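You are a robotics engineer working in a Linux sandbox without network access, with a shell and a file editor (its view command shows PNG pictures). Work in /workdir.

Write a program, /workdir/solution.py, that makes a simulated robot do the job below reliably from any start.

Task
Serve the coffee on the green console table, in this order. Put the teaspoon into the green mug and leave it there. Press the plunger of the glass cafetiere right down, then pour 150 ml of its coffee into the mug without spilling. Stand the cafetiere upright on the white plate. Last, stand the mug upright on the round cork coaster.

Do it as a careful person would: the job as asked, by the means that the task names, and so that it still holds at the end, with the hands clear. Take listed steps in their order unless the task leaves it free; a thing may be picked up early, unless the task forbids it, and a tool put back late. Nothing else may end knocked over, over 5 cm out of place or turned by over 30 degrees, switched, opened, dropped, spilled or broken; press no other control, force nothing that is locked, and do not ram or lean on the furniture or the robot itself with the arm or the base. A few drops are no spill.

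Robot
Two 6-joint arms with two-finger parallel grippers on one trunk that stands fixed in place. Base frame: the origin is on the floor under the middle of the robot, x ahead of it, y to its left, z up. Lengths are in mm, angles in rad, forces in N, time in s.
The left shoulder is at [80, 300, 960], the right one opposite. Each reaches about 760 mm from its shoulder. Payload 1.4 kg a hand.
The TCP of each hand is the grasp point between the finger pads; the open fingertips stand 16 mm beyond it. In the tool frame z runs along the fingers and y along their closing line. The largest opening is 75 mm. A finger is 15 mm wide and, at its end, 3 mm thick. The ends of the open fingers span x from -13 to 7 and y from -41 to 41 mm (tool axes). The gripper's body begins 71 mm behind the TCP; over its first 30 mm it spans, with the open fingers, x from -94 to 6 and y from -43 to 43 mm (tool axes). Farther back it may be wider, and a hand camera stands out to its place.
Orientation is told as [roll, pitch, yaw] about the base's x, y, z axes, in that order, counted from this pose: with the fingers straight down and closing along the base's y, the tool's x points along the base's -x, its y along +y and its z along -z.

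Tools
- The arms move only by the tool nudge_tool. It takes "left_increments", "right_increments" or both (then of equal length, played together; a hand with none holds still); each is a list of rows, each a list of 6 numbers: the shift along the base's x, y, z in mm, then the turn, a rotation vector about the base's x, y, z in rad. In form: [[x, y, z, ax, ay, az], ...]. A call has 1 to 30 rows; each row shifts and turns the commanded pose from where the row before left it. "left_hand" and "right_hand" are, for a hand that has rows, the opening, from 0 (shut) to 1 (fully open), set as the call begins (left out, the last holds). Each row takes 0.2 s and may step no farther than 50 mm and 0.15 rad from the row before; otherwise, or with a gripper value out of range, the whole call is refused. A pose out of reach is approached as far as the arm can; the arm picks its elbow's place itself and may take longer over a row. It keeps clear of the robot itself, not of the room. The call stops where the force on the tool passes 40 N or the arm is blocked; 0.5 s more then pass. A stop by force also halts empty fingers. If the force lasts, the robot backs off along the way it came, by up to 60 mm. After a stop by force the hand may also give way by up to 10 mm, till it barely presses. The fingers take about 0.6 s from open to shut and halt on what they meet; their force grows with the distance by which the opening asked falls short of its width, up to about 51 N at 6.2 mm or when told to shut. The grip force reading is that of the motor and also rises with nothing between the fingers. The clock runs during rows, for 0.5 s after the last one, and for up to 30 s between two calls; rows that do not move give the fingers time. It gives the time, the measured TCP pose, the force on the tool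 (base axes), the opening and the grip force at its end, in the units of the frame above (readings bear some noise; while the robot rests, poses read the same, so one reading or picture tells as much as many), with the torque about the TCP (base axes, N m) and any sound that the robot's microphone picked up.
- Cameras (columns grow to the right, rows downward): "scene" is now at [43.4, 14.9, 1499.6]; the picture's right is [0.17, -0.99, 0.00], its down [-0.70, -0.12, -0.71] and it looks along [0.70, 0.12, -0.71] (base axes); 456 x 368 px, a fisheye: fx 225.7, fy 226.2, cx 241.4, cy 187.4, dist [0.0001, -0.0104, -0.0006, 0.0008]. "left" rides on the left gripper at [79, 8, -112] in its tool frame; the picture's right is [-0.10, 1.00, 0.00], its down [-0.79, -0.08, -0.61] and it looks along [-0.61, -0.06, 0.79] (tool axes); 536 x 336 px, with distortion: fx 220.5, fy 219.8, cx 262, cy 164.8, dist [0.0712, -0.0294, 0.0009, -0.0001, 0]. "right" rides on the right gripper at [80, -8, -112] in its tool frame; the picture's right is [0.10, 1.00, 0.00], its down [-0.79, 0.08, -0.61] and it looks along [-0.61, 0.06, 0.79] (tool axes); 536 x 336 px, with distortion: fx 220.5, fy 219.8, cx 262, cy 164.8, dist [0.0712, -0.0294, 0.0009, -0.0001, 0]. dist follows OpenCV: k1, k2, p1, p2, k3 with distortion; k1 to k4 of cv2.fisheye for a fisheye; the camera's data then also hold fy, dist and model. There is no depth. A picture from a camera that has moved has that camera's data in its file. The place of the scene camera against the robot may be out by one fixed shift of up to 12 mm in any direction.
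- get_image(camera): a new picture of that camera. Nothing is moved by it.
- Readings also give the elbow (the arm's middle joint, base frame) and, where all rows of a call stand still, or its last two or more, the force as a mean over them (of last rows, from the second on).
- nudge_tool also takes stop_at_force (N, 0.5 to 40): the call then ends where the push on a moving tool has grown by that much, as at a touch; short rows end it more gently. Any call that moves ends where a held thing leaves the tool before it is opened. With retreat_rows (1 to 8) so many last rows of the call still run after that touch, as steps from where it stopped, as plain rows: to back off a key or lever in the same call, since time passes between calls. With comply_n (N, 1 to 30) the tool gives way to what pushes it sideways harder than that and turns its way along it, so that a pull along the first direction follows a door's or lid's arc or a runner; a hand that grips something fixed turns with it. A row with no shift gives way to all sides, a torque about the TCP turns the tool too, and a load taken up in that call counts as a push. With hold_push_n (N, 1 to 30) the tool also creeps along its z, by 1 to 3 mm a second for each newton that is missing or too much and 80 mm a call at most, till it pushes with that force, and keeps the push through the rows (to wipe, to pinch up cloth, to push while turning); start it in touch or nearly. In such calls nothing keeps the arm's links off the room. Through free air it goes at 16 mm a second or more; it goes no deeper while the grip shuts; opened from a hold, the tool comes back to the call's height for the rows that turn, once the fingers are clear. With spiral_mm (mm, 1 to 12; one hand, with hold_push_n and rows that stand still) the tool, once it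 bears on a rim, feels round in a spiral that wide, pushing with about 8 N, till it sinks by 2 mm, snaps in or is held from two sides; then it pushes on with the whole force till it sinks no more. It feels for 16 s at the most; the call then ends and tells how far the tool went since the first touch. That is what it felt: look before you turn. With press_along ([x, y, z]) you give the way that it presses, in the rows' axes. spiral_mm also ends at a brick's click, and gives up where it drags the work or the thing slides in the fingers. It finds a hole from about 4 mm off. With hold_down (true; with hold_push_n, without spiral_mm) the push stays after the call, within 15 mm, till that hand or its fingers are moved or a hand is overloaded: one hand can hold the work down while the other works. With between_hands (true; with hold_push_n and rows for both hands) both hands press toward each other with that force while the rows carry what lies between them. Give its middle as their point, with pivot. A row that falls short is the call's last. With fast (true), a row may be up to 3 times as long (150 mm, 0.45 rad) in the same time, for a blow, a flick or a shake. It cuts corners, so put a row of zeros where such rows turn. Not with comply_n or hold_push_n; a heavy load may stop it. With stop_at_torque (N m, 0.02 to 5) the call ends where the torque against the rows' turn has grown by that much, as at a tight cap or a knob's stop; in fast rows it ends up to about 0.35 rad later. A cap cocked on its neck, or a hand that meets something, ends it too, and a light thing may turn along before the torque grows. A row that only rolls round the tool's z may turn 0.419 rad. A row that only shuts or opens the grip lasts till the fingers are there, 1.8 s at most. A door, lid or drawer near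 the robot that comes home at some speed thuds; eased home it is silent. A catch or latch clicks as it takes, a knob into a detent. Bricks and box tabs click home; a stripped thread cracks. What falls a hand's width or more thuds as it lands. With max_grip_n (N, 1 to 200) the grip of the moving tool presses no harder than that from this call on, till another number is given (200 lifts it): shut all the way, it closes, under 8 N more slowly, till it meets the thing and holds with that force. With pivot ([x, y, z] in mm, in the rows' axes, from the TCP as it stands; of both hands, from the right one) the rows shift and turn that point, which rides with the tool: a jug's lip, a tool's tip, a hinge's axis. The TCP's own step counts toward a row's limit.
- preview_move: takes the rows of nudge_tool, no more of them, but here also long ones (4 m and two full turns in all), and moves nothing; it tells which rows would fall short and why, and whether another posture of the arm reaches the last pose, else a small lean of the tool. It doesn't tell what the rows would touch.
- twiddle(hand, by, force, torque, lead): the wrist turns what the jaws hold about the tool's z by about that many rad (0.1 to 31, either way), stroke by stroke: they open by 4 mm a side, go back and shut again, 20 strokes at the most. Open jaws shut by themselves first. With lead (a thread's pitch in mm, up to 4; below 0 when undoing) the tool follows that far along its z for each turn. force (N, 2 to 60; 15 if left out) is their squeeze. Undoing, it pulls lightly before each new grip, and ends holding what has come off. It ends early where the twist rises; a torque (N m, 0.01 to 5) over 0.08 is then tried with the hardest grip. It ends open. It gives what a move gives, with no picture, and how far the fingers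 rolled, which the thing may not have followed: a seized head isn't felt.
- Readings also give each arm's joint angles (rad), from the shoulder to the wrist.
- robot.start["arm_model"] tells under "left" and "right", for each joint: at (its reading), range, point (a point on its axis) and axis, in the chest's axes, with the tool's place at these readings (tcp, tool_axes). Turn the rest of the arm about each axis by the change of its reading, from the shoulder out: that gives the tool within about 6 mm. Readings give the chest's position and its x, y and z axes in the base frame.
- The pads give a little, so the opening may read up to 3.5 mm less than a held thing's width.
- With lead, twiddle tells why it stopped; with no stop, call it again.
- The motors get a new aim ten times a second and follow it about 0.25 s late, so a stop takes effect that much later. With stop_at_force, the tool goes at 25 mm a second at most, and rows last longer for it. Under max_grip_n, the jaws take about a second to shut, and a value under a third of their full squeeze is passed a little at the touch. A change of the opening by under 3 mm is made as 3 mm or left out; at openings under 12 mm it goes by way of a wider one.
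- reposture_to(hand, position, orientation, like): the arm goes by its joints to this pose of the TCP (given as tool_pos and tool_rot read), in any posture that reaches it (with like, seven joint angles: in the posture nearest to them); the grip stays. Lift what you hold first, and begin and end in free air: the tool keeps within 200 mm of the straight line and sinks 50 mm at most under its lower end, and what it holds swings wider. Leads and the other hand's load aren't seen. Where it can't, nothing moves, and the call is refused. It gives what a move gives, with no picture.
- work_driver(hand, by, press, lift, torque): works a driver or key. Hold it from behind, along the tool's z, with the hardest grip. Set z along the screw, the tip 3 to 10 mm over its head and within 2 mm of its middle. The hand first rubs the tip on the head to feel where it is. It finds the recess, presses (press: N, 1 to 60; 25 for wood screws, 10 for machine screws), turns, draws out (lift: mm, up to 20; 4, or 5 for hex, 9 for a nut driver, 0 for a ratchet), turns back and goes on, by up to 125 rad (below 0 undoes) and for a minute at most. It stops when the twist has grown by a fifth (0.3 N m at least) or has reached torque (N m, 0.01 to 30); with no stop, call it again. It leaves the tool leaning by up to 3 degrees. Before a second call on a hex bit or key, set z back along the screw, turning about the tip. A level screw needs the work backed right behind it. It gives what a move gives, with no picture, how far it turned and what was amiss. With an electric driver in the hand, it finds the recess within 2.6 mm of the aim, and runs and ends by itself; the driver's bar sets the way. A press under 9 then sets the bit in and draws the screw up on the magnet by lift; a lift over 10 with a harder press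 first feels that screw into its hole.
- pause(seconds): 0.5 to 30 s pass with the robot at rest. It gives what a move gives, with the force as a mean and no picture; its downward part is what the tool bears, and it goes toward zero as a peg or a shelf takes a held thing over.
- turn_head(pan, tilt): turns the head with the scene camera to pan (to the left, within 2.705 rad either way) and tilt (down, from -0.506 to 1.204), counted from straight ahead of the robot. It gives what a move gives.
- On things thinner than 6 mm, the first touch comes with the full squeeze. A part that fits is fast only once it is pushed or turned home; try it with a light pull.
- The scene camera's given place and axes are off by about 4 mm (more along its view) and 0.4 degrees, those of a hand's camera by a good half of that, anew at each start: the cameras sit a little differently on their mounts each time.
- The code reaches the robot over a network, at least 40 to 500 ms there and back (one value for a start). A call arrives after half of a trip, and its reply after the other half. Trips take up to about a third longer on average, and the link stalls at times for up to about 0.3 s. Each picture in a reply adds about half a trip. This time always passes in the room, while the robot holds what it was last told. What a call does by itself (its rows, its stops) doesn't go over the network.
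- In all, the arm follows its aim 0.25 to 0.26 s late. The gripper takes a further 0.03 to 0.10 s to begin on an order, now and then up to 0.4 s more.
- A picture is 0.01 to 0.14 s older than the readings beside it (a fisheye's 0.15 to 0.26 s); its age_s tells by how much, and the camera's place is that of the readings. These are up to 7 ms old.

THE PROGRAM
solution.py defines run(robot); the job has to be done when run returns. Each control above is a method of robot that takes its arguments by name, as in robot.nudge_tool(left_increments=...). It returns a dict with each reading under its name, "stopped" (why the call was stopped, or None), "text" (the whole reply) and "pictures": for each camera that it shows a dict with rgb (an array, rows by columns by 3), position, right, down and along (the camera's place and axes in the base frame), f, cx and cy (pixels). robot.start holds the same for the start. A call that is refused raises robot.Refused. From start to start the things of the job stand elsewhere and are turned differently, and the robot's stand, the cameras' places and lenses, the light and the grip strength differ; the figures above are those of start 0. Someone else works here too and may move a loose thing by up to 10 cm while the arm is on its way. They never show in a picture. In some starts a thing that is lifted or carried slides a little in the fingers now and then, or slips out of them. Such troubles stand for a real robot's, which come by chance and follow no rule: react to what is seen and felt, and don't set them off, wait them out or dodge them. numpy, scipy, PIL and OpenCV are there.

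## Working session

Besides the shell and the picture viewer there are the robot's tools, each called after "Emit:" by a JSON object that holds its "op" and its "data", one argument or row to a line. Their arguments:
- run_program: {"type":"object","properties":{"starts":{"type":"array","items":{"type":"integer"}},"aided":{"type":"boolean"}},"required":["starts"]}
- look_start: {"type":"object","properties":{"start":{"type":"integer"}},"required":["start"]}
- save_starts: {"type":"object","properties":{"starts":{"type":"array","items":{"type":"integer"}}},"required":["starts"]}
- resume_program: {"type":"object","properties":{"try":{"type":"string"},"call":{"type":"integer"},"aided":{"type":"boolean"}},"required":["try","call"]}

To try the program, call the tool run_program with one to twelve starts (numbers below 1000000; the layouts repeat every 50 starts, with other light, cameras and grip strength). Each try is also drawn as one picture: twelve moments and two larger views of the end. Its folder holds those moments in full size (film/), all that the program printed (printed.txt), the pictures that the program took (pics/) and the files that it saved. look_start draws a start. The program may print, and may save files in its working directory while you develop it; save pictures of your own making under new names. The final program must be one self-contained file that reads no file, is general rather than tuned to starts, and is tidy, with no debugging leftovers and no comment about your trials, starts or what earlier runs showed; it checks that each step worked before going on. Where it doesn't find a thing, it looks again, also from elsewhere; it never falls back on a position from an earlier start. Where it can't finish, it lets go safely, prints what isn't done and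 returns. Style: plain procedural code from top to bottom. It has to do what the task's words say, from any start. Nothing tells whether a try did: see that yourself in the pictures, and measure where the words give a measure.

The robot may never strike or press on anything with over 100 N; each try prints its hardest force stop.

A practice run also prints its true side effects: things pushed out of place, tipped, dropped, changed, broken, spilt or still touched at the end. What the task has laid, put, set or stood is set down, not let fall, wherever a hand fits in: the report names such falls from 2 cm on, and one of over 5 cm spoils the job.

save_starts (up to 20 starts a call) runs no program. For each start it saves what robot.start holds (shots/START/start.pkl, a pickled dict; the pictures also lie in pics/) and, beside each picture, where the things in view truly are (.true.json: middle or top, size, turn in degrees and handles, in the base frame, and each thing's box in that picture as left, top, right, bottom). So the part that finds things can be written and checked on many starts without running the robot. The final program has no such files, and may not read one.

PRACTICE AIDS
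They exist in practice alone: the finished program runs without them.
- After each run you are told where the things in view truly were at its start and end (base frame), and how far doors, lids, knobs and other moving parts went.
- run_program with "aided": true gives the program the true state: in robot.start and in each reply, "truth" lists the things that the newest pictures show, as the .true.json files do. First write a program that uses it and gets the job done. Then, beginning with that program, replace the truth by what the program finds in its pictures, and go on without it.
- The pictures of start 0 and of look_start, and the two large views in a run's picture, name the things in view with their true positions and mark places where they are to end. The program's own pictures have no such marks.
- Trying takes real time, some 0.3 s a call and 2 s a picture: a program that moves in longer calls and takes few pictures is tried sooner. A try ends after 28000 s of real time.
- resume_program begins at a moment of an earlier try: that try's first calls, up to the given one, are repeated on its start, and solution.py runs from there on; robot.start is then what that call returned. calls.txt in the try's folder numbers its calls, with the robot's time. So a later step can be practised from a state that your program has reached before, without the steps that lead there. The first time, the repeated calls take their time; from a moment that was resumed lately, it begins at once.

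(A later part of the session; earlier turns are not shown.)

```bash
cd /workdir; cat src/p1.py src/p2.py
```

```text
"""Serve coffee: spoon into the mug, press the plunger, pour 150 ml, cafetiere onto the plate, mug onto the coaster.

Lengths are in mm and angles in rad. A pose is a pair (position, rotation matrix) in the base frame.
"""
from itertools import product, takewhile
from types import SimpleNamespace

import cv2
import numpy as np
from scipy.ndimage import grey_opening, map_coordinates
from scipy.sparse.csgraph import dijkstra
from scipy.spatial.transform import Rotation

DEG = np.pi / 180
EX, EY, UP = np.eye(3)
TABLE = 912.0
SIDE = {"left": 1.0, "right": -1.0}


# ---------------------------------------------------------------- geometry

def length(v):
    return np.linalg.norm(v, axis=-1)


def unit(v):
    return v / (length(v)[..., None] + 1e-9)


def ramp(x, zero, one):
    return np.clip((x - zero) / (one - zero), 0, 1)


def wrap(angle):
    return (angle + np.pi) % (2 * np.pi) - np.pi


def by_cost(plans):
    """Plans (cost, ...), the cheapest first."""
    return sorted(plans, key=lambda plan: plan[0])


def cheapest(plans):
    """The cheapest of some plans (cost, what); (inf, None) if none has a finite cost."""
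    return by_cost([(np.inf, None), *plans])[0]


def toward(angle):
    """Level unit vectors with these bearings."""
    return np.stack([np.cos(angle), np.sin(angle), np.zeros_like(angle)], -1)


def bearing(v):
    return np.arctan2(v[..., 1], v[..., 0])


def spin(vector):
    """Rotation matrix of a rotation vector."""
    return cv2.Rodrigues(np.asarray(vector, float))[0]


def turn_between(a, b):
    return Rotation.from_matrix(b @ a.T).as_rotvec()


def yawed(points, angle):
    """Points turned about the vertical; the angles broadcast against them."""
    c, s = np.cos(angle), np.sin(angle)
    x, y, z = np.moveaxis(points, -1, 0)
    return np.stack(np.broadcast_arrays(c * x - s * y, s * x + c * y, z), -1)


def aim(heading, pitch, roll=0.0):
    """Tool axes for fingers that point along a bearing, pitched down from level; unrolled, the camera is below."""
    return spin(UP * heading) @ spin(EY * (np.pi / 2 + pitch)) @ spin(UP * roll)


def compose(a, b):
    return a[0] + a[1] @ b[0], a[1] @ b[1]


def inverse(a):
    return -a[0] @ a[1], a[1].T


def shifted(pose, shift):
    return pose[0] + shift, pose[1]


def between_poses(a, b, share):
    return a[0] + (b[0] - a[0]) * share, spin(turn_between(a[1], b[1]) * share) @ a[1]


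def line(a, b, step=30.0, turn=0.12):
    """Poses on the straight way from a (left out) to b."""
    n = int(max(1, np.ceil(length(b[0] - a[0]) / step), np.ceil(length(turn_between(a[1], b[1])) / turn)))
    return [between_poses(a, b, share) for share in np.arange(1, n + 1) / n]


# ---------------------------------------------------------------- the arms

UPPER_ARM, FOREARM, WRIST_LINK, ELBOW_BEND = 264.0, 252.3, 74.0, 0.2401
WRIST_TO_TCP = np.array([44.0, 0.0, 166.3])
JOINT_LOW = np.array([-1.7, -1.4, 0.75, -1.5, -1.5, -2.0])
JOINT_HIGH = np.array([1.7, 1.6, 2.9, 1.5, 1.5, 2.0])
LEEWAY = np.array([0.1, 0.1, 0.35, 0.03, 0.03, 0.05])         # of the commands beyond that range
STIFFNESS = np.array([80.0, 80.0, 80.0, 10.0, 10.0, 10.0])      # N m per rad
FRICTION = np.array([0.25, 0.45, 0.55, 0.5, 0.4, 0.35]) * DEG    # by how much a moving joint trails,
LOAD_FRICTION = 0.04                                             # and its share of what a load bends it


def shoulder(hand):
    return np.array([60.0, 300.0 * SIDE[hand], 960.0])


def skeleton(hand, q):
    """A point on each joint's axis, the axes, and the tool pose."""
    ahead, across = toward(q[0]), toward(q[0] + np.pi / 2)
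    slopes = np.array([q[1], q[1] + q[2] - ELBOW_BEND, q[1] + q[2] + q[3]])
    links = np.outer(np.sin(slopes), ahead) + np.outer(np.cos(slopes), UP)
    points = shoulder(hand) + np.cumsum([0 * UP, 20 * ahead, UPPER_ARM * links[0], FOREARM * links[1],
                                         WRIST_LINK * links[2], 0 * UP], 0)
    wrist = spin(UP * q[0]) @ spin(EY * slopes[2])
    tool = wrist @ spin(EX * q[4]) @ spin(UP * q[5])
    axes = np.array([UP, across, across, across, wrist[:, 0], tool[:, 2]])
    return points, axes, (points[5] + tool @ WRIST_TO_TCP, tool)


def tool_pose(hand, q):
    return skeleton(hand, q)[2]


def joints_for(hand, pose):
    """Joint angles for a tool pose; out of reach, the elbow comes out straight, which is beyond its range."""
    wrist = pose[0] - pose[1] @ WRIST_TO_TCP - shoulder(hand)
    swing = bearing(wrist)
    m = spin(-UP * swing) @ pose[1]
    slope = np.arctan2(m[0, 2], m[2, 2]) % (2 * np.pi)
    out = np.hypot(wrist[0], wrist[1]) - 20 - WRIST_LINK * np.sin(slope)
    up = wrist[2] - WRIST_LINK * np.cos(slope)
    bend = np.arccos(np.clip((out ** 2 + up ** 2 - UPPER_ARM ** 2 - FOREARM ** 2) / (2 * UPPER_ARM * FOREARM), -1, 1))
    lift = np.arctan2(out, up) - np.arctan2(FOREARM * np.sin(bend), UPPER_ARM + FOREARM * np.cos(bend))
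    return np.array([swing, lift, bend + ELBOW_BEND, slope - lift - bend - ELBOW_BEND,
                     -np.arcsin(np.clip(m[1, 2], -1, 1)), np.arctan2(m[1, 0], m[1, 1])])


def joint_margin(q):
    return min(np.min(q - JOINT_LOW), np.min(JOINT_HIGH - q))


def read_pose(reading, hand):
    rotation = Rotation.from_euler("xyz", reading[hand + "_tool_rot"]).as_matrix() @ np.diag([-1.0, 1.0, -1.0])
    return np.array(reading[hand + "_tool_pos"], float), rotation


def sag(hand, q, weight, centre):
    """How far the command must lead each joint to bear a weight (N) at a point of the tool frame."""
    points, axes, (tcp, tool) = skeleton(hand, q)
    return weight * np.cross(axes, tcp + tool @ centre - points)[:, 2] / 1000 / STIFFNESS


def hand_balls(gap):
    """Balls (x, y, z, radius) in the tool frame that cover the fingers, the gripper and its camera."""
    finger = [(1, 2, 11, 5), (-1, 4, -2, 8), (-5, 7, -18, 12), (-8, 12, -38, 15), (-12, 16, -56, 19),
              (-28, 7, -22, 10), (-44, 10, -42, 15), (-50, 14, -58, 18), (-78, 10, -60, 15)]
    fingers = [(x, side * (gap / 2 + y), z, r) for side in (-1, 1) for x, y, z, r in finger]
    body = [(x, y, -86, 22) for x in (-14, -44, -74) for y in (-28, 0, 28)]
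    return np.array(fingers + body + [(-44, 0, -125, 34), (20, 0, -125, 14), (50, 0, -125, 12), (84, 0, -124, 19)])


def arm_balls(hand, q, gap):
    """Balls (x, y, z, radius) in the base frame that cover an arm, from the fingertips to the shoulder."""
    points, axes, (tcp, tool) = skeleton(hand, q)
    balls = hand_balls(gap)
    balls[:, :3] = tcp + balls[:, :3] @ tool.T
    slope = q[1] + q[2] + np.pi / 2
    crook = points[2] - 60 * (toward(q[0]) * np.sin(slope) + UP * np.cos(slope))
    links = [(points[4] - 60 * axes[4], points[4], 3, 40), (points[4], points[3], 3, 42),
             (points[3], crook, 7, 42), (crook, points[2], 2, 55), (points[2], points[1], 6, 45)]
    return np.vstack([balls] + [np.c_[np.linspace(a, b, n), np.full(n, r)] for a, b, n, r in links])


# ---------------------------------------------------------------- outlines of the things
# A thing's frame has its origin on the table; x points to the handle of the mug or the cafetiere, and along the
# spoon to the tip of its bowl. An outline is a table with a row for each edge point: place, tangent, the side from
# which it can be seen, distance from that place to the silhouette, the shade inside, and whether yaw leaves it alone.

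GREEN, WHITE, CORK, STEEL, BLACK, DARK, WOOD, LIGHT = range(8)
KNOB_UP, KNOB_DOWN = 327.0, 209.0
BODY = {"mug": (43.0, 100.0), "pot": (47.0, 185.0)}     # radius and height of what hides other things
MUG_WALL = np.array([(40.5, 9), (42, 30), (42.3, 60), (43, 98)])
MUG_HANDLE = [(48, 86), (60, 85), (72, 78), (77, 62), (75, 45), (65, 32), (48, 28)]
POT_HANDLE = [(55, 137), (80, 138), (90, 134), (95, 122), (95, 55), (92, 45), (84, 39), (55, 30)]
SPOON_STEM = np.array([(-116, 1.5, 4.5), (-92, 2, 4.5), (-68, 6, 3.5), (-48, 11, 2.8), (-30, 13, 2.5)])


def resample(points, n):
    points = np.array(points, float)
    along = np.r_[0, np.cumsum(length(np.diff(points, axis=0)))]
    return np.stack([np.interp(np.linspace(0, along[-1], n), along, column) for column in points.T], 1)


def upright(profile):
    """Points (x, z) of a profile as points of the plane y = 0."""
    return np.outer(profile[:, 0], EX) + np.outer(profile[:, 1], UP)


def edge(points, shade, radius=0.0, facing=0.0, is_round=False, tangent=None):
    """Outline rows for a curve that runs anticlockwise round its shade, as the viewer sees it."""
    rows = np.zeros((len(points), 12))
    rows[:, :3], rows[:, 6:9], rows[:, 9], rows[:, 10], rows[:, 11] = points, facing, radius, shade, is_round
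    rows[:, 3:6] = unit(np.gradient(points, axis=0)) if tangent is None else tangent
    return rows


def tube(points, shade, radius, **kind):
    tangent = unit(np.gradient(points, axis=0))
    return np.vstack([edge(points, shade, radius, tangent=side * tangent, **kind) for side in (1, -1)])


def circle(radius, height, shade, n, outward=0.0, sense=1):
    """A level circle, seen from outside (outward 1), from across the middle (-1) or from anywhere (0)."""
    spokes = toward(np.arange(n) * 2 * np.pi / n)
    return edge(radius * spokes + height * UP, shade, facing=outward * spokes, is_round=True,
                tangent=sense * np.cross(UP, spokes))


def knob_outline(height, n=8):
    angles = np.arange(n) * 2 * np.pi / n
    return np.vstack([edge(np.tile(height * UP, (n, 1)), BLACK, 12.0, is_round=True,
                           tangent=np.outer(np.cos(angles), UP) + np.outer(np.sin(angles), across))
                      for across in (EX, EY)])


def rim_outline(n):
    return np.vstack([circle(40.3, 99.7, GREEN, n, 1, -1), circle(40, 98, LIGHT, n, -1)])


def mug_outline():
    wall = resample(MUG_WALL, 10)
    return np.vstack([tube(wall[:, 1:] * UP, GREEN, wall[:, 0], is_round=True), circle(36.5, 1, GREEN, 16, 1),
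                      rim_outline(32), tube(upright(resample(MUG_HANDLE, 12)), GREEN, 5.0)])


def pot_outline(knob):
    heights = np.outer([35, 44, 53, 62], UP)
    parts = [knob_outline(knob), circle(49, 178, STEEL, 16, -1), tube(upright(resample(POT_HANDLE, 22)), DARK, 5.7),
             tube(np.outer([168, 174, 180], UP), STEEL, 49.0, is_round=True), tube(heights, BLACK, 43.0, is_round=True)]
    for middle in np.arange(4) * np.pi / 2:         # the coffee shows between the four steel straps
        spokes = toward(middle + np.linspace(-30, 30, 5) * DEG)
        parts.append(edge(47 * spokes + 29 * UP, BLACK, facing=spokes, is_round=True))
        for side in (-1, 1):
            spoke = toward(middle + side * 37.5 * DEG)
            parts.append(edge(48 * spoke + heights, BLACK, facing=spoke, tangent=side * UP))
    return np.vstack(parts)


def spoon_outline():
    stem = resample(SPOON_STEM, 12)
    bowl = toward(np.linspace(-145, 145, 13) * DEG) * [21, 14, 0] + 8 * UP
    end = edge(np.array([(-118, 2, 1.5), (-118, 0, 1.5), (-118, -2, 1.5)]), STEEL)
    return np.vstack([tube(upright(stem), STEEL, stem[:, 2]), edge(bowl, STEEL, is_round=True), end])


def outline(s, name):
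    if name == "pot":
        return pot_outline(s.knob)
    return {"mug": mug_outline, "spoon": spoon_outline, "plate": lambda: circle(99, 19, WHITE, 40),
            "coaster": lambda: circle(50, 3, CORK, 28)}[name]()


def behind_cylinder(points, eye, radius, height):
    """Whether an upright cylinder at the origin stands between points and the eye."""
    ray = eye - points
    t = np.clip(-np.sum(points[..., :2] * ray[..., :2], -1) / np.sum(ray[..., :2] ** 2, -1), 0, 1)
    nearest = points + t[..., None] * ray
    depth = np.sqrt(np.maximum(radius ** 2 - np.sum(nearest[..., :2] ** 2, -1), 0))
    return (t > 0) & (depth > 0) & (nearest[..., 2] - depth * ray[..., 2] / length(ray[..., :2]) < height)


def silhouette(rows, eye, name):
    """Edge points of an outline as seen from the eye (in the thing's frame), their outward normals, and which show."""
    sight = eye - rows[:, :3]
    tangent, radius = rows[:, 3:6], rows[:, 9:10]
    square = sight - tangent * np.sum(sight * tangent, -1, keepdims=True)
    near = np.clip(radius / length(square)[..., None], 0, 0.95)
    normal = unit(np.cross(tangent, sight)) * np.sqrt(1 - near ** 2) + unit(square) * near
    points = rows[:, :3] + radius * normal
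    shows = np.sum(unit(sight) * rows[:, 6:9], -1) >= 0.25 * length(rows[:, 6:9])
    if name in BODY:
        sticks_out = length(rows[:, :2]) > BODY[name][0] + 4
        shows &= ~(sticks_out & behind_cylinder(points, eye, *BODY[name]))
    return points, normal, shows


# ---------------------------------------------------------------- pictures
# One Kalman filter holds what is uncertain: the joints' offsets, the cameras' mounts and the places of the things.

SLOT = {"left": slice(0, 6), "right": slice(6, 12), "left camera": slice(12, 18), "right camera": slice(18, 24),
        "scene camera": slice(24, 30), "mug": slice(30, 33), "pot": slice(33, 36), "spoon": slice(36, 39),
        "plate": slice(39, 42), "coaster": slice(42, 45)}
THINGS = ("mug", "pot", "plate", "coaster", "spoon")
SPREAD = np.r_[[2 * DEG] * 12, ([1.5] * 3 + [0.2 * DEG] * 3) * 2, [7.0] * 3, [0.3 * DEG] * 3,
               [6.0, 6.0, 8 * DEG] * 5]
DRIFT = np.r_[[0.2 * DEG] * 12, [0.0] * 12, [0.5] * 3, [0.0] * 3, [0.4, 0.4, 0.5 * DEG] * 5]     # from picture to picture
OUTLINE_SLACK = np.array([0.9, 0.9, 0.7])       # in pixels: how far a whole outline may seem shifted or swollen
ENOUGH_SUPPORT = {"mug": 0.3, "pot": 0.17, "plate": 0.4, "coaster": 0.25, "spoon": 0.3}


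def forget(s, name):
    """Make a part of the estimate as uncertain as it was at first."""
    s.cov[SLOT[name], :] = s.cov[:, SLOT[name]] = 0
    doubt(s, name, SPREAD[SLOT[name]])


def doubt(s, name, spread):
    """Add to the uncertainty of a part of the estimate."""
    s.cov = s.cov.copy()
    s.cov[SLOT[name], SLOT[name]] += np.diag(np.square(spread))


def place(s, name):
    return np.r_[s.x[SLOT[name]][:2], s.base[name]]


def yaw(s, name):
    return wrap(s.x[SLOT[name]][2])


def true_joints(s, hand):
    return joints_for(hand, read_pose(s.reading, hand)) + s.x[SLOT[hand]]


def camera_as_read(picture):
    return np.array(picture["position"], float), np.array([picture[k] for k in ("right", "down", "along")], float).T


def camera_pose(view, x):
    mount = x[SLOT[view.name + " camera"]]
    if view.name == "scene":
        return view.mount[0] + mount[:3], spin(mount[3:]) @ view.mount[1]
    tool = tool_pose(view.name, view.joints + x[SLOT[view.name]])
    return compose(tool, (view.mount[0] + mount[:3], spin(mount[3:]) @ view.mount[1]))


def project(view, camera, points):
    """Pixels of points; those that the lens cannot show land far outside the picture."""
    x, y, z = np.moveaxis((points - camera[0]) @ camera[1], -1, 0)
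    lens, k, r = view.picture, view.picture["dist"], np.hypot(x, y) + 1e-9
    angle = np.arctan2(r, z)
    if lens["model"] == "fisheye":
        scale = angle * np.polyval([k[3], k[2], k[1], k[0], 1], angle ** 2) / r
    else:
        t = np.tan(np.minimum(angle, 1.45))
        scale = t * np.polyval([k[4], k[1], k[0], 1], np.minimum(t * t, 2.4)) / r
    return np.stack([lens["cx"] + lens["f"] * x * scale, lens["cy"] + lens["fy"] * y * scale], -1)


def shade_maps(rgb):
    """How much each pixel looks like each shade, after balancing the picture on its bright grey parts."""
    image = cv2.GaussianBlur(np.float32(rgb), (0, 0), 0.7)
    pixels = image[::4, ::4].reshape(-1, 3)
    grey = pixels[(pixels.max(1) < 1.6 * pixels.min(1)) & (pixels.max(1) < 245) & (pixels.min(1) > 70)]
    white = np.median(grey[grey[:, 1] >= np.median(grey[:, 1])], 0) if len(grey) > 200 else [162, 150, 142]
    r, g, b = np.moveaxis(image / np.float32(white), -1, 0)
    red, yellow, bright = (r - g) / (r + g + 0.07), (g - b) / (g + b + 0.07), np.maximum(r, g)
    green = ramp(yellow - red, 0.08, 0.36)
    return np.stack([green, ramp(b, 0.35, 1.2), ramp(g, 0.38, 0.58) * ramp(yellow, 0.04, 0.12) * ramp(red, 0.0, 0.06),
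                     ramp(red, 0.23, 0.05) * ramp(bright, 0.1, 0.3) * (1 - green), ramp(bright, 0.7, 0.15) * (1 - green),
                     ramp(bright, 0.9, 0.3) * ramp(red, 0.25, 0.08) * (1 - green), ramp(red, 0.12, 0.19),
                     np.log(bright + 0.03)])


def robot_mask(s, view):
    """The pixels that the robot itself covers."""
    camera, mask = camera_pose(view, s.x), np.zeros(view.picture["rgb"].shape[:2], np.uint8)
    ring = toward(np.arange(10) * np.pi / 5)
    for hand in SIDE:
        gap, shapes = s.reading[hand + "_finger_gap"], []
        if hand == view.name:
            shapes.append(np.array(list(product((8, -94), (-45, 45), (-70, -100)))))
            finger = np.array([(7, 0, 16), (7, 3, 16), (-5, 3, 16), (7, 7, -8), (7, 0, -70), (7, 12, -30),
                               (-60, 0, -40), (-60, 14, -40), (7, 12, -70)]) + gap / 2 * EY
            root = np.array([(7, 12, -30), (7, 32, -58), (7, 32, -72), (7, 0, -72), (-50, 20, -50)]) + gap / 2 * EY
            shapes += [part * [1, side, 1] for part in (finger, root) for side in (-1, 1)]
            outlines = [project(view, view.mount, shape) for shape in shapes]
        else:
            balls = arm_balls(hand, true_joints(s, hand), gap)
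            outlines = []
            for ball in balls[unit(balls[:, :3] - camera[0]) @ camera[1][:, 2] > 0.3]:
                sight = unit(ball[:3] - camera[0])
                across = unit(np.cross(sight, camera[1][:, 0]))
                outlines.append(project(view, camera, ball[:3] + (ball[3] + 6) * ring @ [across, np.cross(sight, across), sight]))
        for points in outlines:
            cv2.fillConvexPoly(mask, cv2.convexHull(np.int32(np.round(points))), 1)
    return cv2.dilate(mask, np.ones((7, 7), np.uint8)) > 0


def make_view(s, name, picture):
    view = SimpleNamespace(name=name, picture=picture, mount=camera_as_read(picture), shades=shade_maps(picture["rgb"]))
    if name != "scene":
        view.joints = joints_for(name, compose(view.mount, inverse(s.mount[name])))
        view.mount = s.mount[name]
    view.shades[:, robot_mask(s, view)] = np.nan
    return view


def sample(view, shade, pixels):
    """Shade values at pixels; NaN outside the picture and on the robot."""
    where = np.broadcast_arrays(shade, pixels[..., 1], pixels[..., 0])
    return map_coordinates(view.shades, where, order=1, cval=np.nan)


def hidden_by_others(s, name, points, eye):
    hidden = np.zeros(points.shape[:-1], bool)
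    for other in BODY:
        if other != name and other in s.known:
            hidden |= behind_cylinder(points - place(s, other), eye - place(s, other), *BODY[other])
    return hidden


def contrasts(s, view, name, rows, spots):
    """For each spot (x, y, yaw) and outline row: the shade inside less that outside; NaN where it cannot be seen."""
    camera = camera_pose(view, s.x)
    origin, angle = np.c_[spots[:, :2], np.full(len(spots), s.base[name])][:, None], spots[:, 2:]
    points, normal, shows = silhouette(rows, yawed(camera[0] - origin, -angle), name)
    points, normal = origin + yawed(points, angle), yawed(normal, angle)
    step = np.clip(length(points - camera[0]) / 160, 2.5, 5.0)[..., None]
    depth = np.where(rows[:, 9:10] > 0, np.minimum(step, rows[:, 9:10]), step)
    inside, outside = (sample(view, rows[:, 10], project(view, camera, points + d * normal)) for d in (-depth, step))
    return np.where(shows & ~hidden_by_others(s, name, points, camera[0]), inside - outside, np.nan)


def scores(s, views, name, rows, spots):
    """The evidence for a thing at each spot: edges that show count for it, edges that are missing against it."""
    parts = np.array_split(spots, 1 + len(spots) // 2000)
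    return sum(np.concatenate([np.nansum(contrasts(s, view, name, rows, part) - 0.15, 1) for part in parts])
               for view in views)


def support(s, views, name, spot):
    """The mean contrast of a thing's outline at a spot; it is low as well where little of it can be seen."""
    rows = outline(s, name)
    found = np.hstack([contrasts(s, view, name, rows, spot[None]) for view in views])
    return np.nansum(found) / max(np.isfinite(found).sum(), 0.25 * len(rows))


def search(s, views, name, middle, reach):
    """The best spot (x, y, yaw) for a thing within reach (along x and y) of a place."""
    rows = outline(s, name)
    xs, ys = (middle[i] + np.arange(-reach[i], reach[i] + 1, 5.0) for i in (0, 1))
    spots = np.array(list(product(xs, ys, [0.0])))
    if len(s.clutter):
        spots = spots[spots[:, 0] < np.maximum(np.interp(spots[:, 1], s.clutter[:, 1], s.clutter[:, 0]) - 45, xs[0] + 1)]
    spots = spots[np.argsort(-scores(s, views, name, rows[rows[:, 11] > 0][::2], spots))[:60]]
    if not rows[:, 11].all():
        spots = (spots[:, None] + np.outer(np.arange(-180, 180, 5) * DEG, UP)).reshape(-1, 3)
    best = spots[np.argmax(scores(s, views, name, rows, spots))]
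    spots = best + np.array(list(product([-2.0, 0, 2], [-2.0, 0, 2], np.arange(-4, 5, 2) * DEG)))
    return spots[np.argmax(scores(s, views, name, rows, spots))]


def find_edges(view, shade, pixels, normal, reach):
    """How far along its normal each edge point finds the sharpest fall of its shade, and how sharp that is."""
    offsets = np.arange(-reach - 2, reach + 2.01, 0.5)
    profile = sample(view, shade[:, None], pixels[:, None] + offsets[:, None] * normal[:, None])
    fall, offsets = np.nan_to_num(profile[:, :-6] - profile[:, 6:]), offsets[3:-3]
    best = np.argmax((fall * (1 - 0.3 * (offsets / (reach + 1)) ** 2))[:, 1:-1], 1) + 1
    before, peak, after = (fall[np.arange(len(best)), best + i] for i in (-1, 0, 1))
    between = np.clip((after - before) / np.maximum(2 * peak - before - after, 1e-3), -1, 1)
    return offsets[best] + 0.25 * between, np.clip(peak, 0, 1)


def expected_edges(s, view, outlines, layout, step):
    """Shades, pixels and normals of the outlines' edge points, the pixels' slopes along step, and whose they are.

    layout(step) gives the pose of the camera and the poses of the things; step counts in standard deviations.
    """
    (eye, _), poses = layout(step)
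    tables = []
    for (name, rows), (origin, axes) in zip(outlines.items(), poses):
        points, normal, shows = silhouette(rows, (eye - origin) @ axes, name)
        shows &= ~hidden_by_others(s, name, origin + points @ axes.T, eye)
        tables.append(np.c_[points, points + 0.2 * normal, points + 0.2 * rows[:, 3:6], rows[:, 10]][shows])

    def pixels_at(step, first=0):
        camera, poses = layout(step)
        return project(view, camera, np.vstack([origin + table[:, first:first + 3] @ axes.T
                                                for table, (origin, axes) in zip(tables, poses)]))

    pixels = pixels_at(step)
    normal = unit(pixels_at(step, 6) - pixels)[:, ::-1] * [1, -1]
    normal *= np.sign(np.sum((pixels_at(step, 3) - pixels) * normal, 1))[:, None]
    slopes = np.stack([(pixels_at(step + 0.01 * way) - pixels) * 100 for way in np.eye(len(step))], -1)
    owner = np.repeat(np.arange(len(tables)), [len(table) for table in tables])
    return np.vstack(tables)[:, 9], pixels, normal, slopes, owner


def rough_fit(view, shade, pixels, normal, slopes):
    """Search the ways in which the estimate moves the picture most; gives the best step, in standard deviations."""
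    inside = np.isfinite(sample(view, shade, pixels))
    if inside.sum() < 10:
        return np.zeros(slopes.shape[-1])
    _, size, ways = np.linalg.svd(slopes[inside].reshape(-1, slopes.shape[-1]), full_matrices=False)
    size, ways, chance = size[:7] / np.sqrt(inside.sum()), ways[:7], np.random.default_rng(0)
    slopes, tries = slopes @ ways.T, int(np.clip(np.prod(np.maximum(size, 1)) * 8, 60, 4000))
    steps = 1.3 * chance.normal(size=(tries, len(size)))
    for scatter in (5.0, 3.0, 2.0, 1.0, 0.0):
        moved = pixels + np.einsum("nij,kj->kni", slopes, steps)
        contrast = sample(view, shade, moved - 2.5 * normal) - sample(view, shade, moved + 2.5 * normal)
        best = steps[np.argsort(0.3 * length(steps) ** 2 - np.nansum(contrast, 1))[:tries // 40]]
        steps = np.vstack([best] + [best + chance.normal(size=best.shape) * np.minimum(0.7, 0.6 * scatter / size)
                                    for _ in range(24)])
    return best[0] @ ways


def fit(s, view, outlines, layout, n):
    """The step of n numbers that lays the outlines on a picture, its covariance, and the mean strength of the edges."""
    step = rough_fit(view, *expected_edges(s, view, outlines, layout, np.zeros(n))[:4])
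    step = np.r_[step, np.zeros(3 * len(outlines))]
    for reach in (6, 4, 3, 2, 2):
        shade, pixels, normal, slopes, owner = expected_edges(s, view, outlines, layout, step[:n])
        miss, strength = find_edges(view, shade, pixels, normal, reach)
        slopes = np.einsum("ni,nij->nj", normal, slopes)
        miss = miss + slopes @ step[:n]
        slack = np.c_[normal, np.ones(len(normal))] * OUTLINE_SLACK
        slopes = np.hstack([slopes] + [slack * (owner == i)[:, None] for i in range(len(outlines))])
        for _ in range(5):
            weight = 0.5 * strength ** 2 / (1 + ((miss - slopes @ step) / (0.4 * reach + 0.4)) ** 2) ** 2
            information = slopes.T @ (slopes * weight[:, None]) + np.eye(len(step))
            step = np.linalg.solve(information, slopes.T @ (weight * miss))
    return step[:n], np.linalg.inv(information)[:n, :n], strength.sum() / max(len(strength), 1)


def refine(s, view, names):
    """Update the estimate with what a picture shows of these things."""
    if not names:
        return
    drift = DRIFT.copy()
    for hand in SIDE:
        drift[SLOT[hand]] *= hand == view.name
    root = np.linalg.cholesky(s.cov + np.diag(drift ** 2 + 1e-12))

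    def layout(step):
        x = s.x + root @ step
        return camera_pose(view, x), [(np.r_[x[SLOT[name]][:2], s.base[name]], spin(UP * x[SLOT[name]][2])) for name in names]

    step, cov, _ = fit(s, view, {name: outline(s, name) for name in names}, layout, len(s.x))
    s.x, s.cov = s.x + root @ step, root @ cov @ root.T


def find_part(s, view, name, rows, pose, spread):
    """The shift (of about this spread) that lays a part of a thing in this pose on a picture, and its edges' strength."""
    camera = camera_pose(view, s.x)
    step, _, strength = fit(s, view, {name: rows}, lambda step: (camera, [shifted(pose, spread * step)]), 3)
    return spread * step, strength
```

```bash
cd /workdir; cat src/p3.py; cat src/p9.py src/dev.py
```

```text
# ---------------------------------------------------------------- moving
# The joints are soft and read with an offset, so each command is the wanted pose plus leads for the offsets, the
# friction, the load, and a trim that is learnt from where the arm comes to rest.

NO_BALLS = np.zeros((0, 4))


def true_pose(s, hand):
    return tool_pose(hand, true_joints(s, hand))


def finger_gap(s, hand):
    return s.reading[hand + "_finger_gap"]


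def follow(s, hand, poses, weights=None, **options):
    """Lead the tool through poses, bearing the given weight at each. Gives the reason if the arm was stopped."""
    arm, rows, anchor = s.arm[hand], [], true_joints(s, hand)
    for pose, weight in zip(poses, [arm.weight] * len(poses) if weights is None else weights):
        q = joints_for(hand, pose)
        moves = np.abs(q - anchor) > 0.12 * DEG
        arm.way, anchor = np.where(moves, np.sign(q - anchor), arm.way), np.where(moves, q, anchor)
        lead = sag(hand, q, weight, arm.centre)
        q = q - s.x[SLOT[hand]] + arm.trim + lead + (FRICTION + LOAD_FRICTION * np.abs(lead)) * arm.way
        for command in line(arm.command, tool_pose(hand, np.clip(q, JOINT_LOW - LEEWAY, JOINT_HIGH + LEEWAY)), 49, 0.149):
            rows.append(np.r_[command[0] - arm.command[0], turn_between(arm.command[1], command[1])].tolist())
            arm.command = command
        arm.goal, arm.weight = pose, weight
    for first in range(0, len(rows), 30):
        s.reading = s.robot.nudge_tool(**{hand + "_increments": rows[first:first + 30]}, **options)
        if s.reading["stopped"]:
            arm.command, arm.goal = read_pose(s.reading, hand), true_pose(s, hand)
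            arm.trim, arm.way = np.zeros(6), np.zeros(6)
            return s.reading["stopped"]
    return None


def slide(s, hand, goal, step=20.0, turn=0.1, **options):
    """Move the tool straight to a pose."""
    return follow(s, hand, line(s.arm[hand].goal, goal, step, turn), **options)


def pose_error(s, hand):
    """How far the tool is from its goal: mm, with a degree counting as two."""
    now, goal = true_pose(s, hand), s.arm[hand].goal
    return max(length(now[0] - goal[0]), 2 * length(turn_between(now[1], goal[1])) / DEG)


def learn_trim(s, hand):
    """Learn from where the tool has come to rest, free of contact: first its load's weight, then the trim."""
    arm, q = s.arm[hand], true_joints(s, hand)
    miss = joints_for(hand, arm.goal) - q
    miss -= np.where(miss * arm.way < 0, np.clip(miss, -FRICTION, FRICTION), 0)     # turning back mends this much
    if arm.weight > 0:
        per_newton = sag(hand, q, 1.0, arm.centre) * np.sqrt(STIFFNESS)
        extra = np.clip(0.8 * per_newton @ (miss * np.sqrt(STIFFNESS)) / (per_newton @ per_newton), -1.5, 1.5)
        arm.weight, miss = arm.weight + extra, miss - sag(hand, q, extra, arm.centre)
    arm.trim = arm.trim + 0.7 * np.clip(miss, -0.05, 0.05)


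def settle(s, hand, tolerance=2.5, tries=3):
    """Trim the command until the tool, free of contact, rests at its goal."""
    arm = s.arm[hand]
    for _ in range(tries):
        if pose_error(s, hand) < tolerance:
            break
        learn_trim(s, hand)
        follow(s, hand, [arm.goal])


def set_fingers(s, hand, gap):
    """Open the fingers to a gap in mm, or shut them with 0, and give the gap that they reach."""
    s.reading = s.robot.nudge_tool(**{hand + "_increments": [[0.0] * 6] * 3, hand + "_hand": gap / 75.0})
    return finger_gap(s, hand)


def cylinders(name, spot, knob=KNOB_UP):
    """Upright cylinders (x, y, radius, top, bottom) that cover a thing standing at a spot (x, y, yaw)."""
    parts = {"mug": [(0, 43, 100, 0), (55, 10, 92, 22), (74, 10, 88, 30)], "plate": [(0, 100, 20, 0)],
             "pot": [(0, 52, 192, 0), (0, 58, 20, 0), (0, 13, knob + 12, 0), (62, 9, 144, 24), (78, 9, 144, 30),
                     (93, 9, 142, 34)], "coaster": [(0, 50, 6, 0)],
             "spoon": [(0, 22, 12, 0), (-42, 16, 15, 0), (-73, 16, 8, 0), (-104, 16, 4, 0)]}[name]
    return [(*(spot[:2] + out * toward(spot[2])[:2]), radius, TABLE + top, TABLE + bottom)
            for out, radius, top, bottom in parts]


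def obstacles(s, ignore=(), spots=None):
    """Cylinders for the robot's trunk, the clutter and the things, of which some may be taken to stand at other spots."""
    found = [(0.0, 0.0, 110.0, 1600.0, 0.0), *s.clutter]
    for name in sorted(s.known - set(ignore)):
        spot = (spots or {}).get(name, s.x[SLOT[name]])
        found += cylinders(name, spot, s.knob)
        if name == "mug" and s.lean is not None:
            found.append((*(spot[:2] + 40 * toward(spot[2] + s.lean)[:2]), 20.0, TABLE + 140, TABLE + 90))
    return np.array(found)


def room_beside(name, spot, lift, solids):
    """The least gap between a thing, lifted so far at a spot, and the solids that it does not pass over."""
    own = np.array(cylinders(name, spot))[:, None]
    gaps = length(own[..., :2] - solids[:, :2]) - own[..., 2] - solids[:, 2]
    return np.min(np.where(own[..., 4] + lift > solids[:, 3] + 3, 500, gaps))


def room_around(balls, solids):
    """The least distance from balls to upright cylinders."""
    sideways = length(balls[:, None, :2] - solids[:, :2]) - solids[:, 2]
    above = balls[:, None, 2] - solids[:, 3]
    distance = np.hypot(np.maximum(sideways, 0), np.maximum(above, 0)) + np.minimum(np.maximum(sideways, above), 0)
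    return np.min(distance - balls[:, 3:])


def room_between(a, b):
    return np.min(length(a[:, None, :3] - b[:, :3]) - a[:, 3:] - b[:, 3])


def other_hand(hand):
    return "right" if hand == "left" else "left"


def balls_now(s, hand):
    return arm_balls(hand, true_joints(s, hand), finger_gap(s, hand))


def clearance(hand, q, solids, other, gap, carried=NO_BALLS):
    """The least room between an arm, with what it carries, and the table, the solids and the other arm."""
    tcp, tool = tool_pose(hand, q)
    balls = np.vstack([arm_balls(hand, q, gap), np.c_[tcp + carried[:, :3] @ tool.T, carried[:, 3]]])
    over_table = balls[(balls[:, 0] + balls[:, 3] > 300) & (balls[:, 3] > 10)]      # the fingertips may touch it
    return min(room_around(balls, solids), room_between(balls, other),
               np.min(over_table[:, 2] - over_table[:, 3] - TABLE, initial=500))


def rows_between(a, b):
    """How many rows it takes to go from one set of joint angles to another."""
    change = np.abs(b - a)
    return np.maximum(change[..., :3].sum(-1) / 0.09, change[..., 3:].sum(-1) / 0.14)


def stopovers(hand, start, goal):
    """Joint angles for poses that are raised and drawn in from the ends of a way, and for others strewn along it."""
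    chance, poses = np.random.default_rng(0), []
    for pose, (back, rise) in product((start, goal), ((0, 60), (60, 30), (0, 130), (50, 130), (130, 60), (130, 180))):
        poses.append(shifted(pose, back * unit((shoulder(hand) - pose[0]) * [1, 1, 0]) + rise * UP))
    for share in np.clip(np.linspace(-0.2, 1.2, 90), 0, 1):
        point, axes = between_poses(start, goal, share)
        shift, turn = chance.uniform([-170, -110, 10], [10, 110, 230]), chance.normal(0, 0.35, 3)
        poses.append((point + shift, spin(turn) @ axes))
    return [np.clip(joints_for(hand, pose), JOINT_LOW + 0.05, JOINT_HIGH - 0.05) for pose in poses]


def shortest_way(ends, stops, clear):
    """The joint angles, row by row, of the shortest clear way between two ends by any of these stops; None if none is."""
    nodes, legs = np.array(ends + [q for q in stops if clear(q)]), {}
    rows = np.ceil(rows_between(nodes[:, None], nodes) + 1e-6).astype(int)
    costs = rows + 2.0
    while True:
        onward, a, way = dijkstra(costs, indices=1, return_predecessors=True)[1], 0, []
        if onward[0] < 0:
            return None
        while a != 1:
            b = onward[a]
            if (a, b) not in legs:
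                halves = np.linspace(nodes[a], nodes[b], 2 * rows[a, b] + 1)
                if not all(clear(q) for q in halves[1:-1]):
                    costs[a, b] = costs[b, a] = np.inf
                    break
                legs[a, b] = list(halves[2::2])
            a, way = b, way + legs[a, b]
        else:
            return way


def travel(s, hand, goal, gap=None):
    """Go to a pose through free air, with all the room that can be had. Gives the reason if it did not get there."""
    solids, other, carried = obstacles(s), balls_now(s, other_hand(hand)), s.arm[hand].balls
    start, width = true_pose(s, hand), max(finger_gap(s, hand), gap or 0)
    nearest = min(start[0][0], goal[0][0], s.front + 30) - 20 if len(carried) else 150       # what is carried stays over the table
    ends = [joints_for(hand, pose) for pose in (start, goal)]
    at_ends = np.array([clearance(hand, q, solids, other, width, carried) for q in ends])
    for ample in (25, 12) if len(carried) else (45, 25, 12):
        def clear(q):
            wanted = min(ample, *(at_ends - 5 + ample / 8 * rows_between(q, np.array(ends))))
            return tool_pose(hand, q)[0][0] > nearest and clearance(hand, q, solids, other, width, carried) > wanted

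        way = shortest_way(ends, stopovers(hand, start, goal), clear)
        if way:
            s.arm[hand].trim, opening = np.zeros(6), {} if gap is None else {hand + "_hand": gap / 75.0}
            return follow(s, hand, [tool_pose(hand, q) for q in way], **opening)
    return "no clear way"


def rest_pose(hand):
    """Out of the scene camera's way, with the hand's camera facing the table."""
    return np.array([310.0, 410.0 * SIDE[hand], 1100.0]), aim(-25 * DEG * SIDE[hand], 38 * DEG)


def peering_pose(hand):
    """Another place from which the hand's camera sees the table."""
    return np.array([320.0, 270.0 * SIDE[hand], 1170.0]), aim(-12 * DEG * SIDE[hand], 40 * DEG)


RESTING_ARM = {hand: arm_balls(hand, joints_for(hand, rest_pose(hand)), 0) for hand in SIDE}


# ---------------------------------------------------------------- the job

def begin(robot):
    """The program's state, with both hands raised from the table."""
    start = robot.start
    s = SimpleNamespace(robot=robot, reading=start, x=np.zeros(len(SPREAD)), cov=np.diag(SPREAD ** 2), known=set(),
                        handled=set(), held=None, seen={}, base=dict.fromkeys(THINGS, TABLE), knob=KNOB_UP, lean=None,
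                        poured=0.0, detours=0, pan=None, front=np.inf, clutter=np.zeros((0, 5)), views=[], first_views=[], mount={}, arm={})
    for hand in SIDE:
        pose = read_pose(start, hand)
        s.mount[hand] = compose(inverse(pose), camera_as_read(start["pictures"][hand]))
        s.arm[hand] = SimpleNamespace(command=pose, goal=pose, trim=np.zeros(6), way=np.zeros(6), weight=0.0, load=0.0,
                                      centre=np.zeros(3), grip=None, planned=None, home=None, balls=NO_BALLS)
    for hand in SIDE:
        x, y, z = s.arm[hand].goal[0]
        slide(s, hand, (np.array([x - 15, y, max(z, TABLE + 108)]), aim(0, 72 * DEG)), 30)
    s.first_views = [take(s, hand) for hand in SIDE]
    return s


def serve(s):
    """The last step's attempt: it ends only when one look shows the cafetiere and the mug in their places."""
    return pot_onto_plate(s) and mug_onto_coaster(s)


def achieve(s, attempt, tries):
    """Look at the table and make an attempt, again and again till it tells that its step is done."""
    for _ in range(tries):
        if not (survey(s) or survey(s)):
            return False
        if attempt(s):
            return True
    return False


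def run(robot):
    s = begin(robot)
    steps = [(spoon_into_mug, 8, "the teaspoon is not in the mug"), (press_plunger, 6, "the plunger is not pressed down"),
             (pour_coffee, 14, "the 150 ml are not poured"), (pot_onto_plate, 8, "the cafetiere is not on the plate"),
             (serve, 8, "the mug is not on the coaster")]
    for i, (attempt, tries, _) in enumerate(steps):
        if not achieve(s, attempt, tries):
            print("Not done: " + "; ".join(step[2] for step in steps[i:]) + ".")
            break
    for hand in SIDE:
        rest(s, hand)


# ================================================================ DEV ONLY
import pickle, time, traceback
np.set_printoptions(precision=1, suppress=True, linewidth=200)
_LOG = open('log.txt', 'w')
_S = [None]
_N = [0]; _moves = []
def log(*a):
    s = _S[0]
    print('%6.1f' % (s.reading['time'] if s else 0), *a, file=_LOG, flush=True)
def _fmt(v):
    if isinstance(v, (bool, np.bool_, str, type(None))): return str(v)
    if isinstance(v, (float, np.floating)): return '%.2f' % v
    if isinstance(v, np.ndarray) and v.size <= 6: return str(v.round(2))
    if isinstance(v, tuple) and len(v) == 2 and isinstance(v[1], np.ndarray) and v[1].shape == (3, 3):
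        z, x = v[1][:, 2], v[1][:, 0]
        h, p = np.arctan2(z[1], z[0]), -np.arcsin(z[2]); m = aim(h, p).T @ v[1]
        return '<%s h%.0f p%.0f r%.0f>' % (v[0].round(0), h / DEG, p / DEG, np.arctan2(m[1, 0], m[0, 0]) / DEG)
    if isinstance(v, tuple) and len(v) <= 4: return '(' + ','.join(_fmt(k) for k in v) + ')'
    if isinstance(v, int): return str(v)
    return '_'
_depth = [0]
def _trace(name):
    if name not in globals(): return
    f = globals()[name]
    def g(s, *a, **k):
        _S[0] = s
        log('  ' * _depth[0] + name, *map(_fmt, a), *('%s=%s' % (i, _fmt(j)) for i, j in k.items()))
        _depth[0] += 1
        try: r = f(s, *a, **k)
        finally: _depth[0] -= 1
        if r is not None: log('  ' * _depth[0] + '->', name, _fmt(r))
        return r
    globals()[name] = g
_follow, _refine, _take, _support = follow, refine, take, support
def follow(s, hand, poses, weights=None, **o):
    _S[0] = s
    r = _follow(s, hand, poses, weights, **o)
    t = true_pose(s, hand); R = s.reading; A = s.arm[hand]; q = joints_for(hand, poses[-1])
    _moves.append((hand, len(poses), q, true_joints(s, hand), A.way.copy(), A.trim.copy(), sag(hand, q, A.weight, A.centre), A.weight, s.held, R[hand + '_finger_gap'], R['time']))
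    log('  ' * _depth[0] + '.', hand[0], len(poses), _fmt(poses[-1]), 'err', t[0] - poses[-1][0], turn_between(poses[-1][1], t[1]) / DEG,
        'lag %.0f' % length(read_pose(R, hand)[0] - s.arm[hand].command[0]), 'F', R[hand + '_force'], 'gap', R[hand + '_finger_gap'], R[hand + '_gripper_force'],
        'w%.1f' % s.arm[hand].weight, r or '', R.get('sound') or '')
    return r
_views = []
def take(s, camera):
    v = _take(s, camera); _N[0] += 1; v.n = _N[0]
    _views.append((camera, v.picture, {k: u for k, u in s.reading.items() if k != 'pictures'}, s.x.copy(), s.cov.copy(), set(s.known), s.knob, dict(s.base), dict(held=s.held, clutter=s.clutter, lean=s.lean, arm=pickle.loads(pickle.dumps(s.arm)), goals={h: s.arm[h].goal for h in SIDE})))
    log('  ' * _depth[0] + 'pic', len(_views) - 1, camera)
    return v
def refine(s, view, names):
    x0 = s.x.copy(); _refine(s, view, names); d = s.x - x0
    log('  ' * _depth[0] + 'refine', view.name, ' '.join('%s %s/%.2f' % (n[:3], (d[SLOT[n]] / [1, 1, DEG]), _support(s, [view], n, s.x[SLOT[n]])) for n in names),
        s.x[SLOT[view.name]] / DEG if view.name != 'scene' else '')
def where(s):
    log('AT', ' '.join('%s %s' % (n, s.x[SLOT[n]] / [1, 1, DEG]) for n in sorted(s.known)), 'knob', s.knob, 'lean', s.lean and round(s.lean / DEG), 'ml %.0f' % s.poured)
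def snap(s, tag):
    where(s)
    d = {k: v for k, v in vars(s).items() if k != 'robot'}
    pickle.dump(d, open('snap_%s.pkl' % tag, 'wb')); log('SNAP', tag, 'calls', s.robot.n)
class _Count:
    def __init__(self, r): self.r, self.n, self.start, self.Refused = r, 0, r.start, r.Refused
    def __getattr__(self, k):
        def f(**a):
            self.n += 1; return getattr(self.r, k)(**a)
        return f
def restore(robot, path):
    s = SimpleNamespace(robot=robot, **pickle.load(open('/workdir/runs/' + path, 'rb'))); _S[0] = s; return s
for _n in '''undisturbed measure close_in travel set_fingers pinch_spoon draw_spoon lay_spoon dip_spoon spoon_into_mug locate let_go press_plunger take_knob push_home knob_height twist_pot move_mug set_down mug_onto_coaster place_mug has_moved lift_mug peep pour_on take_pot fill_mug stand_on release pour_coffee pot_onto_plate'''.split() + TRACE.split(): _trace(_n)
_survey, _K = survey, [0]
def survey(s):
    r = _survey(s); _K[0] += 1; snap(s, str(_K[0])); return r
_ml, _part, _lean = coffee_in_mug, find_part, spoon_lean
def coffee_in_mug(s, v, m):
    r = _ml(s, v, m); log('  ' * _depth[0] + 'ML %.0f' % r, 'tilt %.1f' % (np.arccos(held_frame(s, 'right')[1][2, 2]) / DEG) if s.held else ''); return r
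def find_part(s, v, n, *a):
    r = _part(s, v, n, *a); log('  ' * _depth[0] + 'part', n, r[0], '%.2f' % r[1]); return r
def spoon_lean(s, v, m):
    r = _lean(s, v, m); log('  ' * _depth[0] + 'LEAN', r and round(r / DEG)); return r
_run = run
def run(robot):
    robot = _Count(robot)
    try: dev_run(robot)
    except Exception:
        log(traceback.format_exc()); print(traceback.format_exc()[-400:])
    finally:
        if _S[0]: where(_S[0]); pickle.dump((_views, _S[0].mount), open('views.pkl', 'wb')); pickle.dump(_moves, open('moves.pkl', 'wb'))
```

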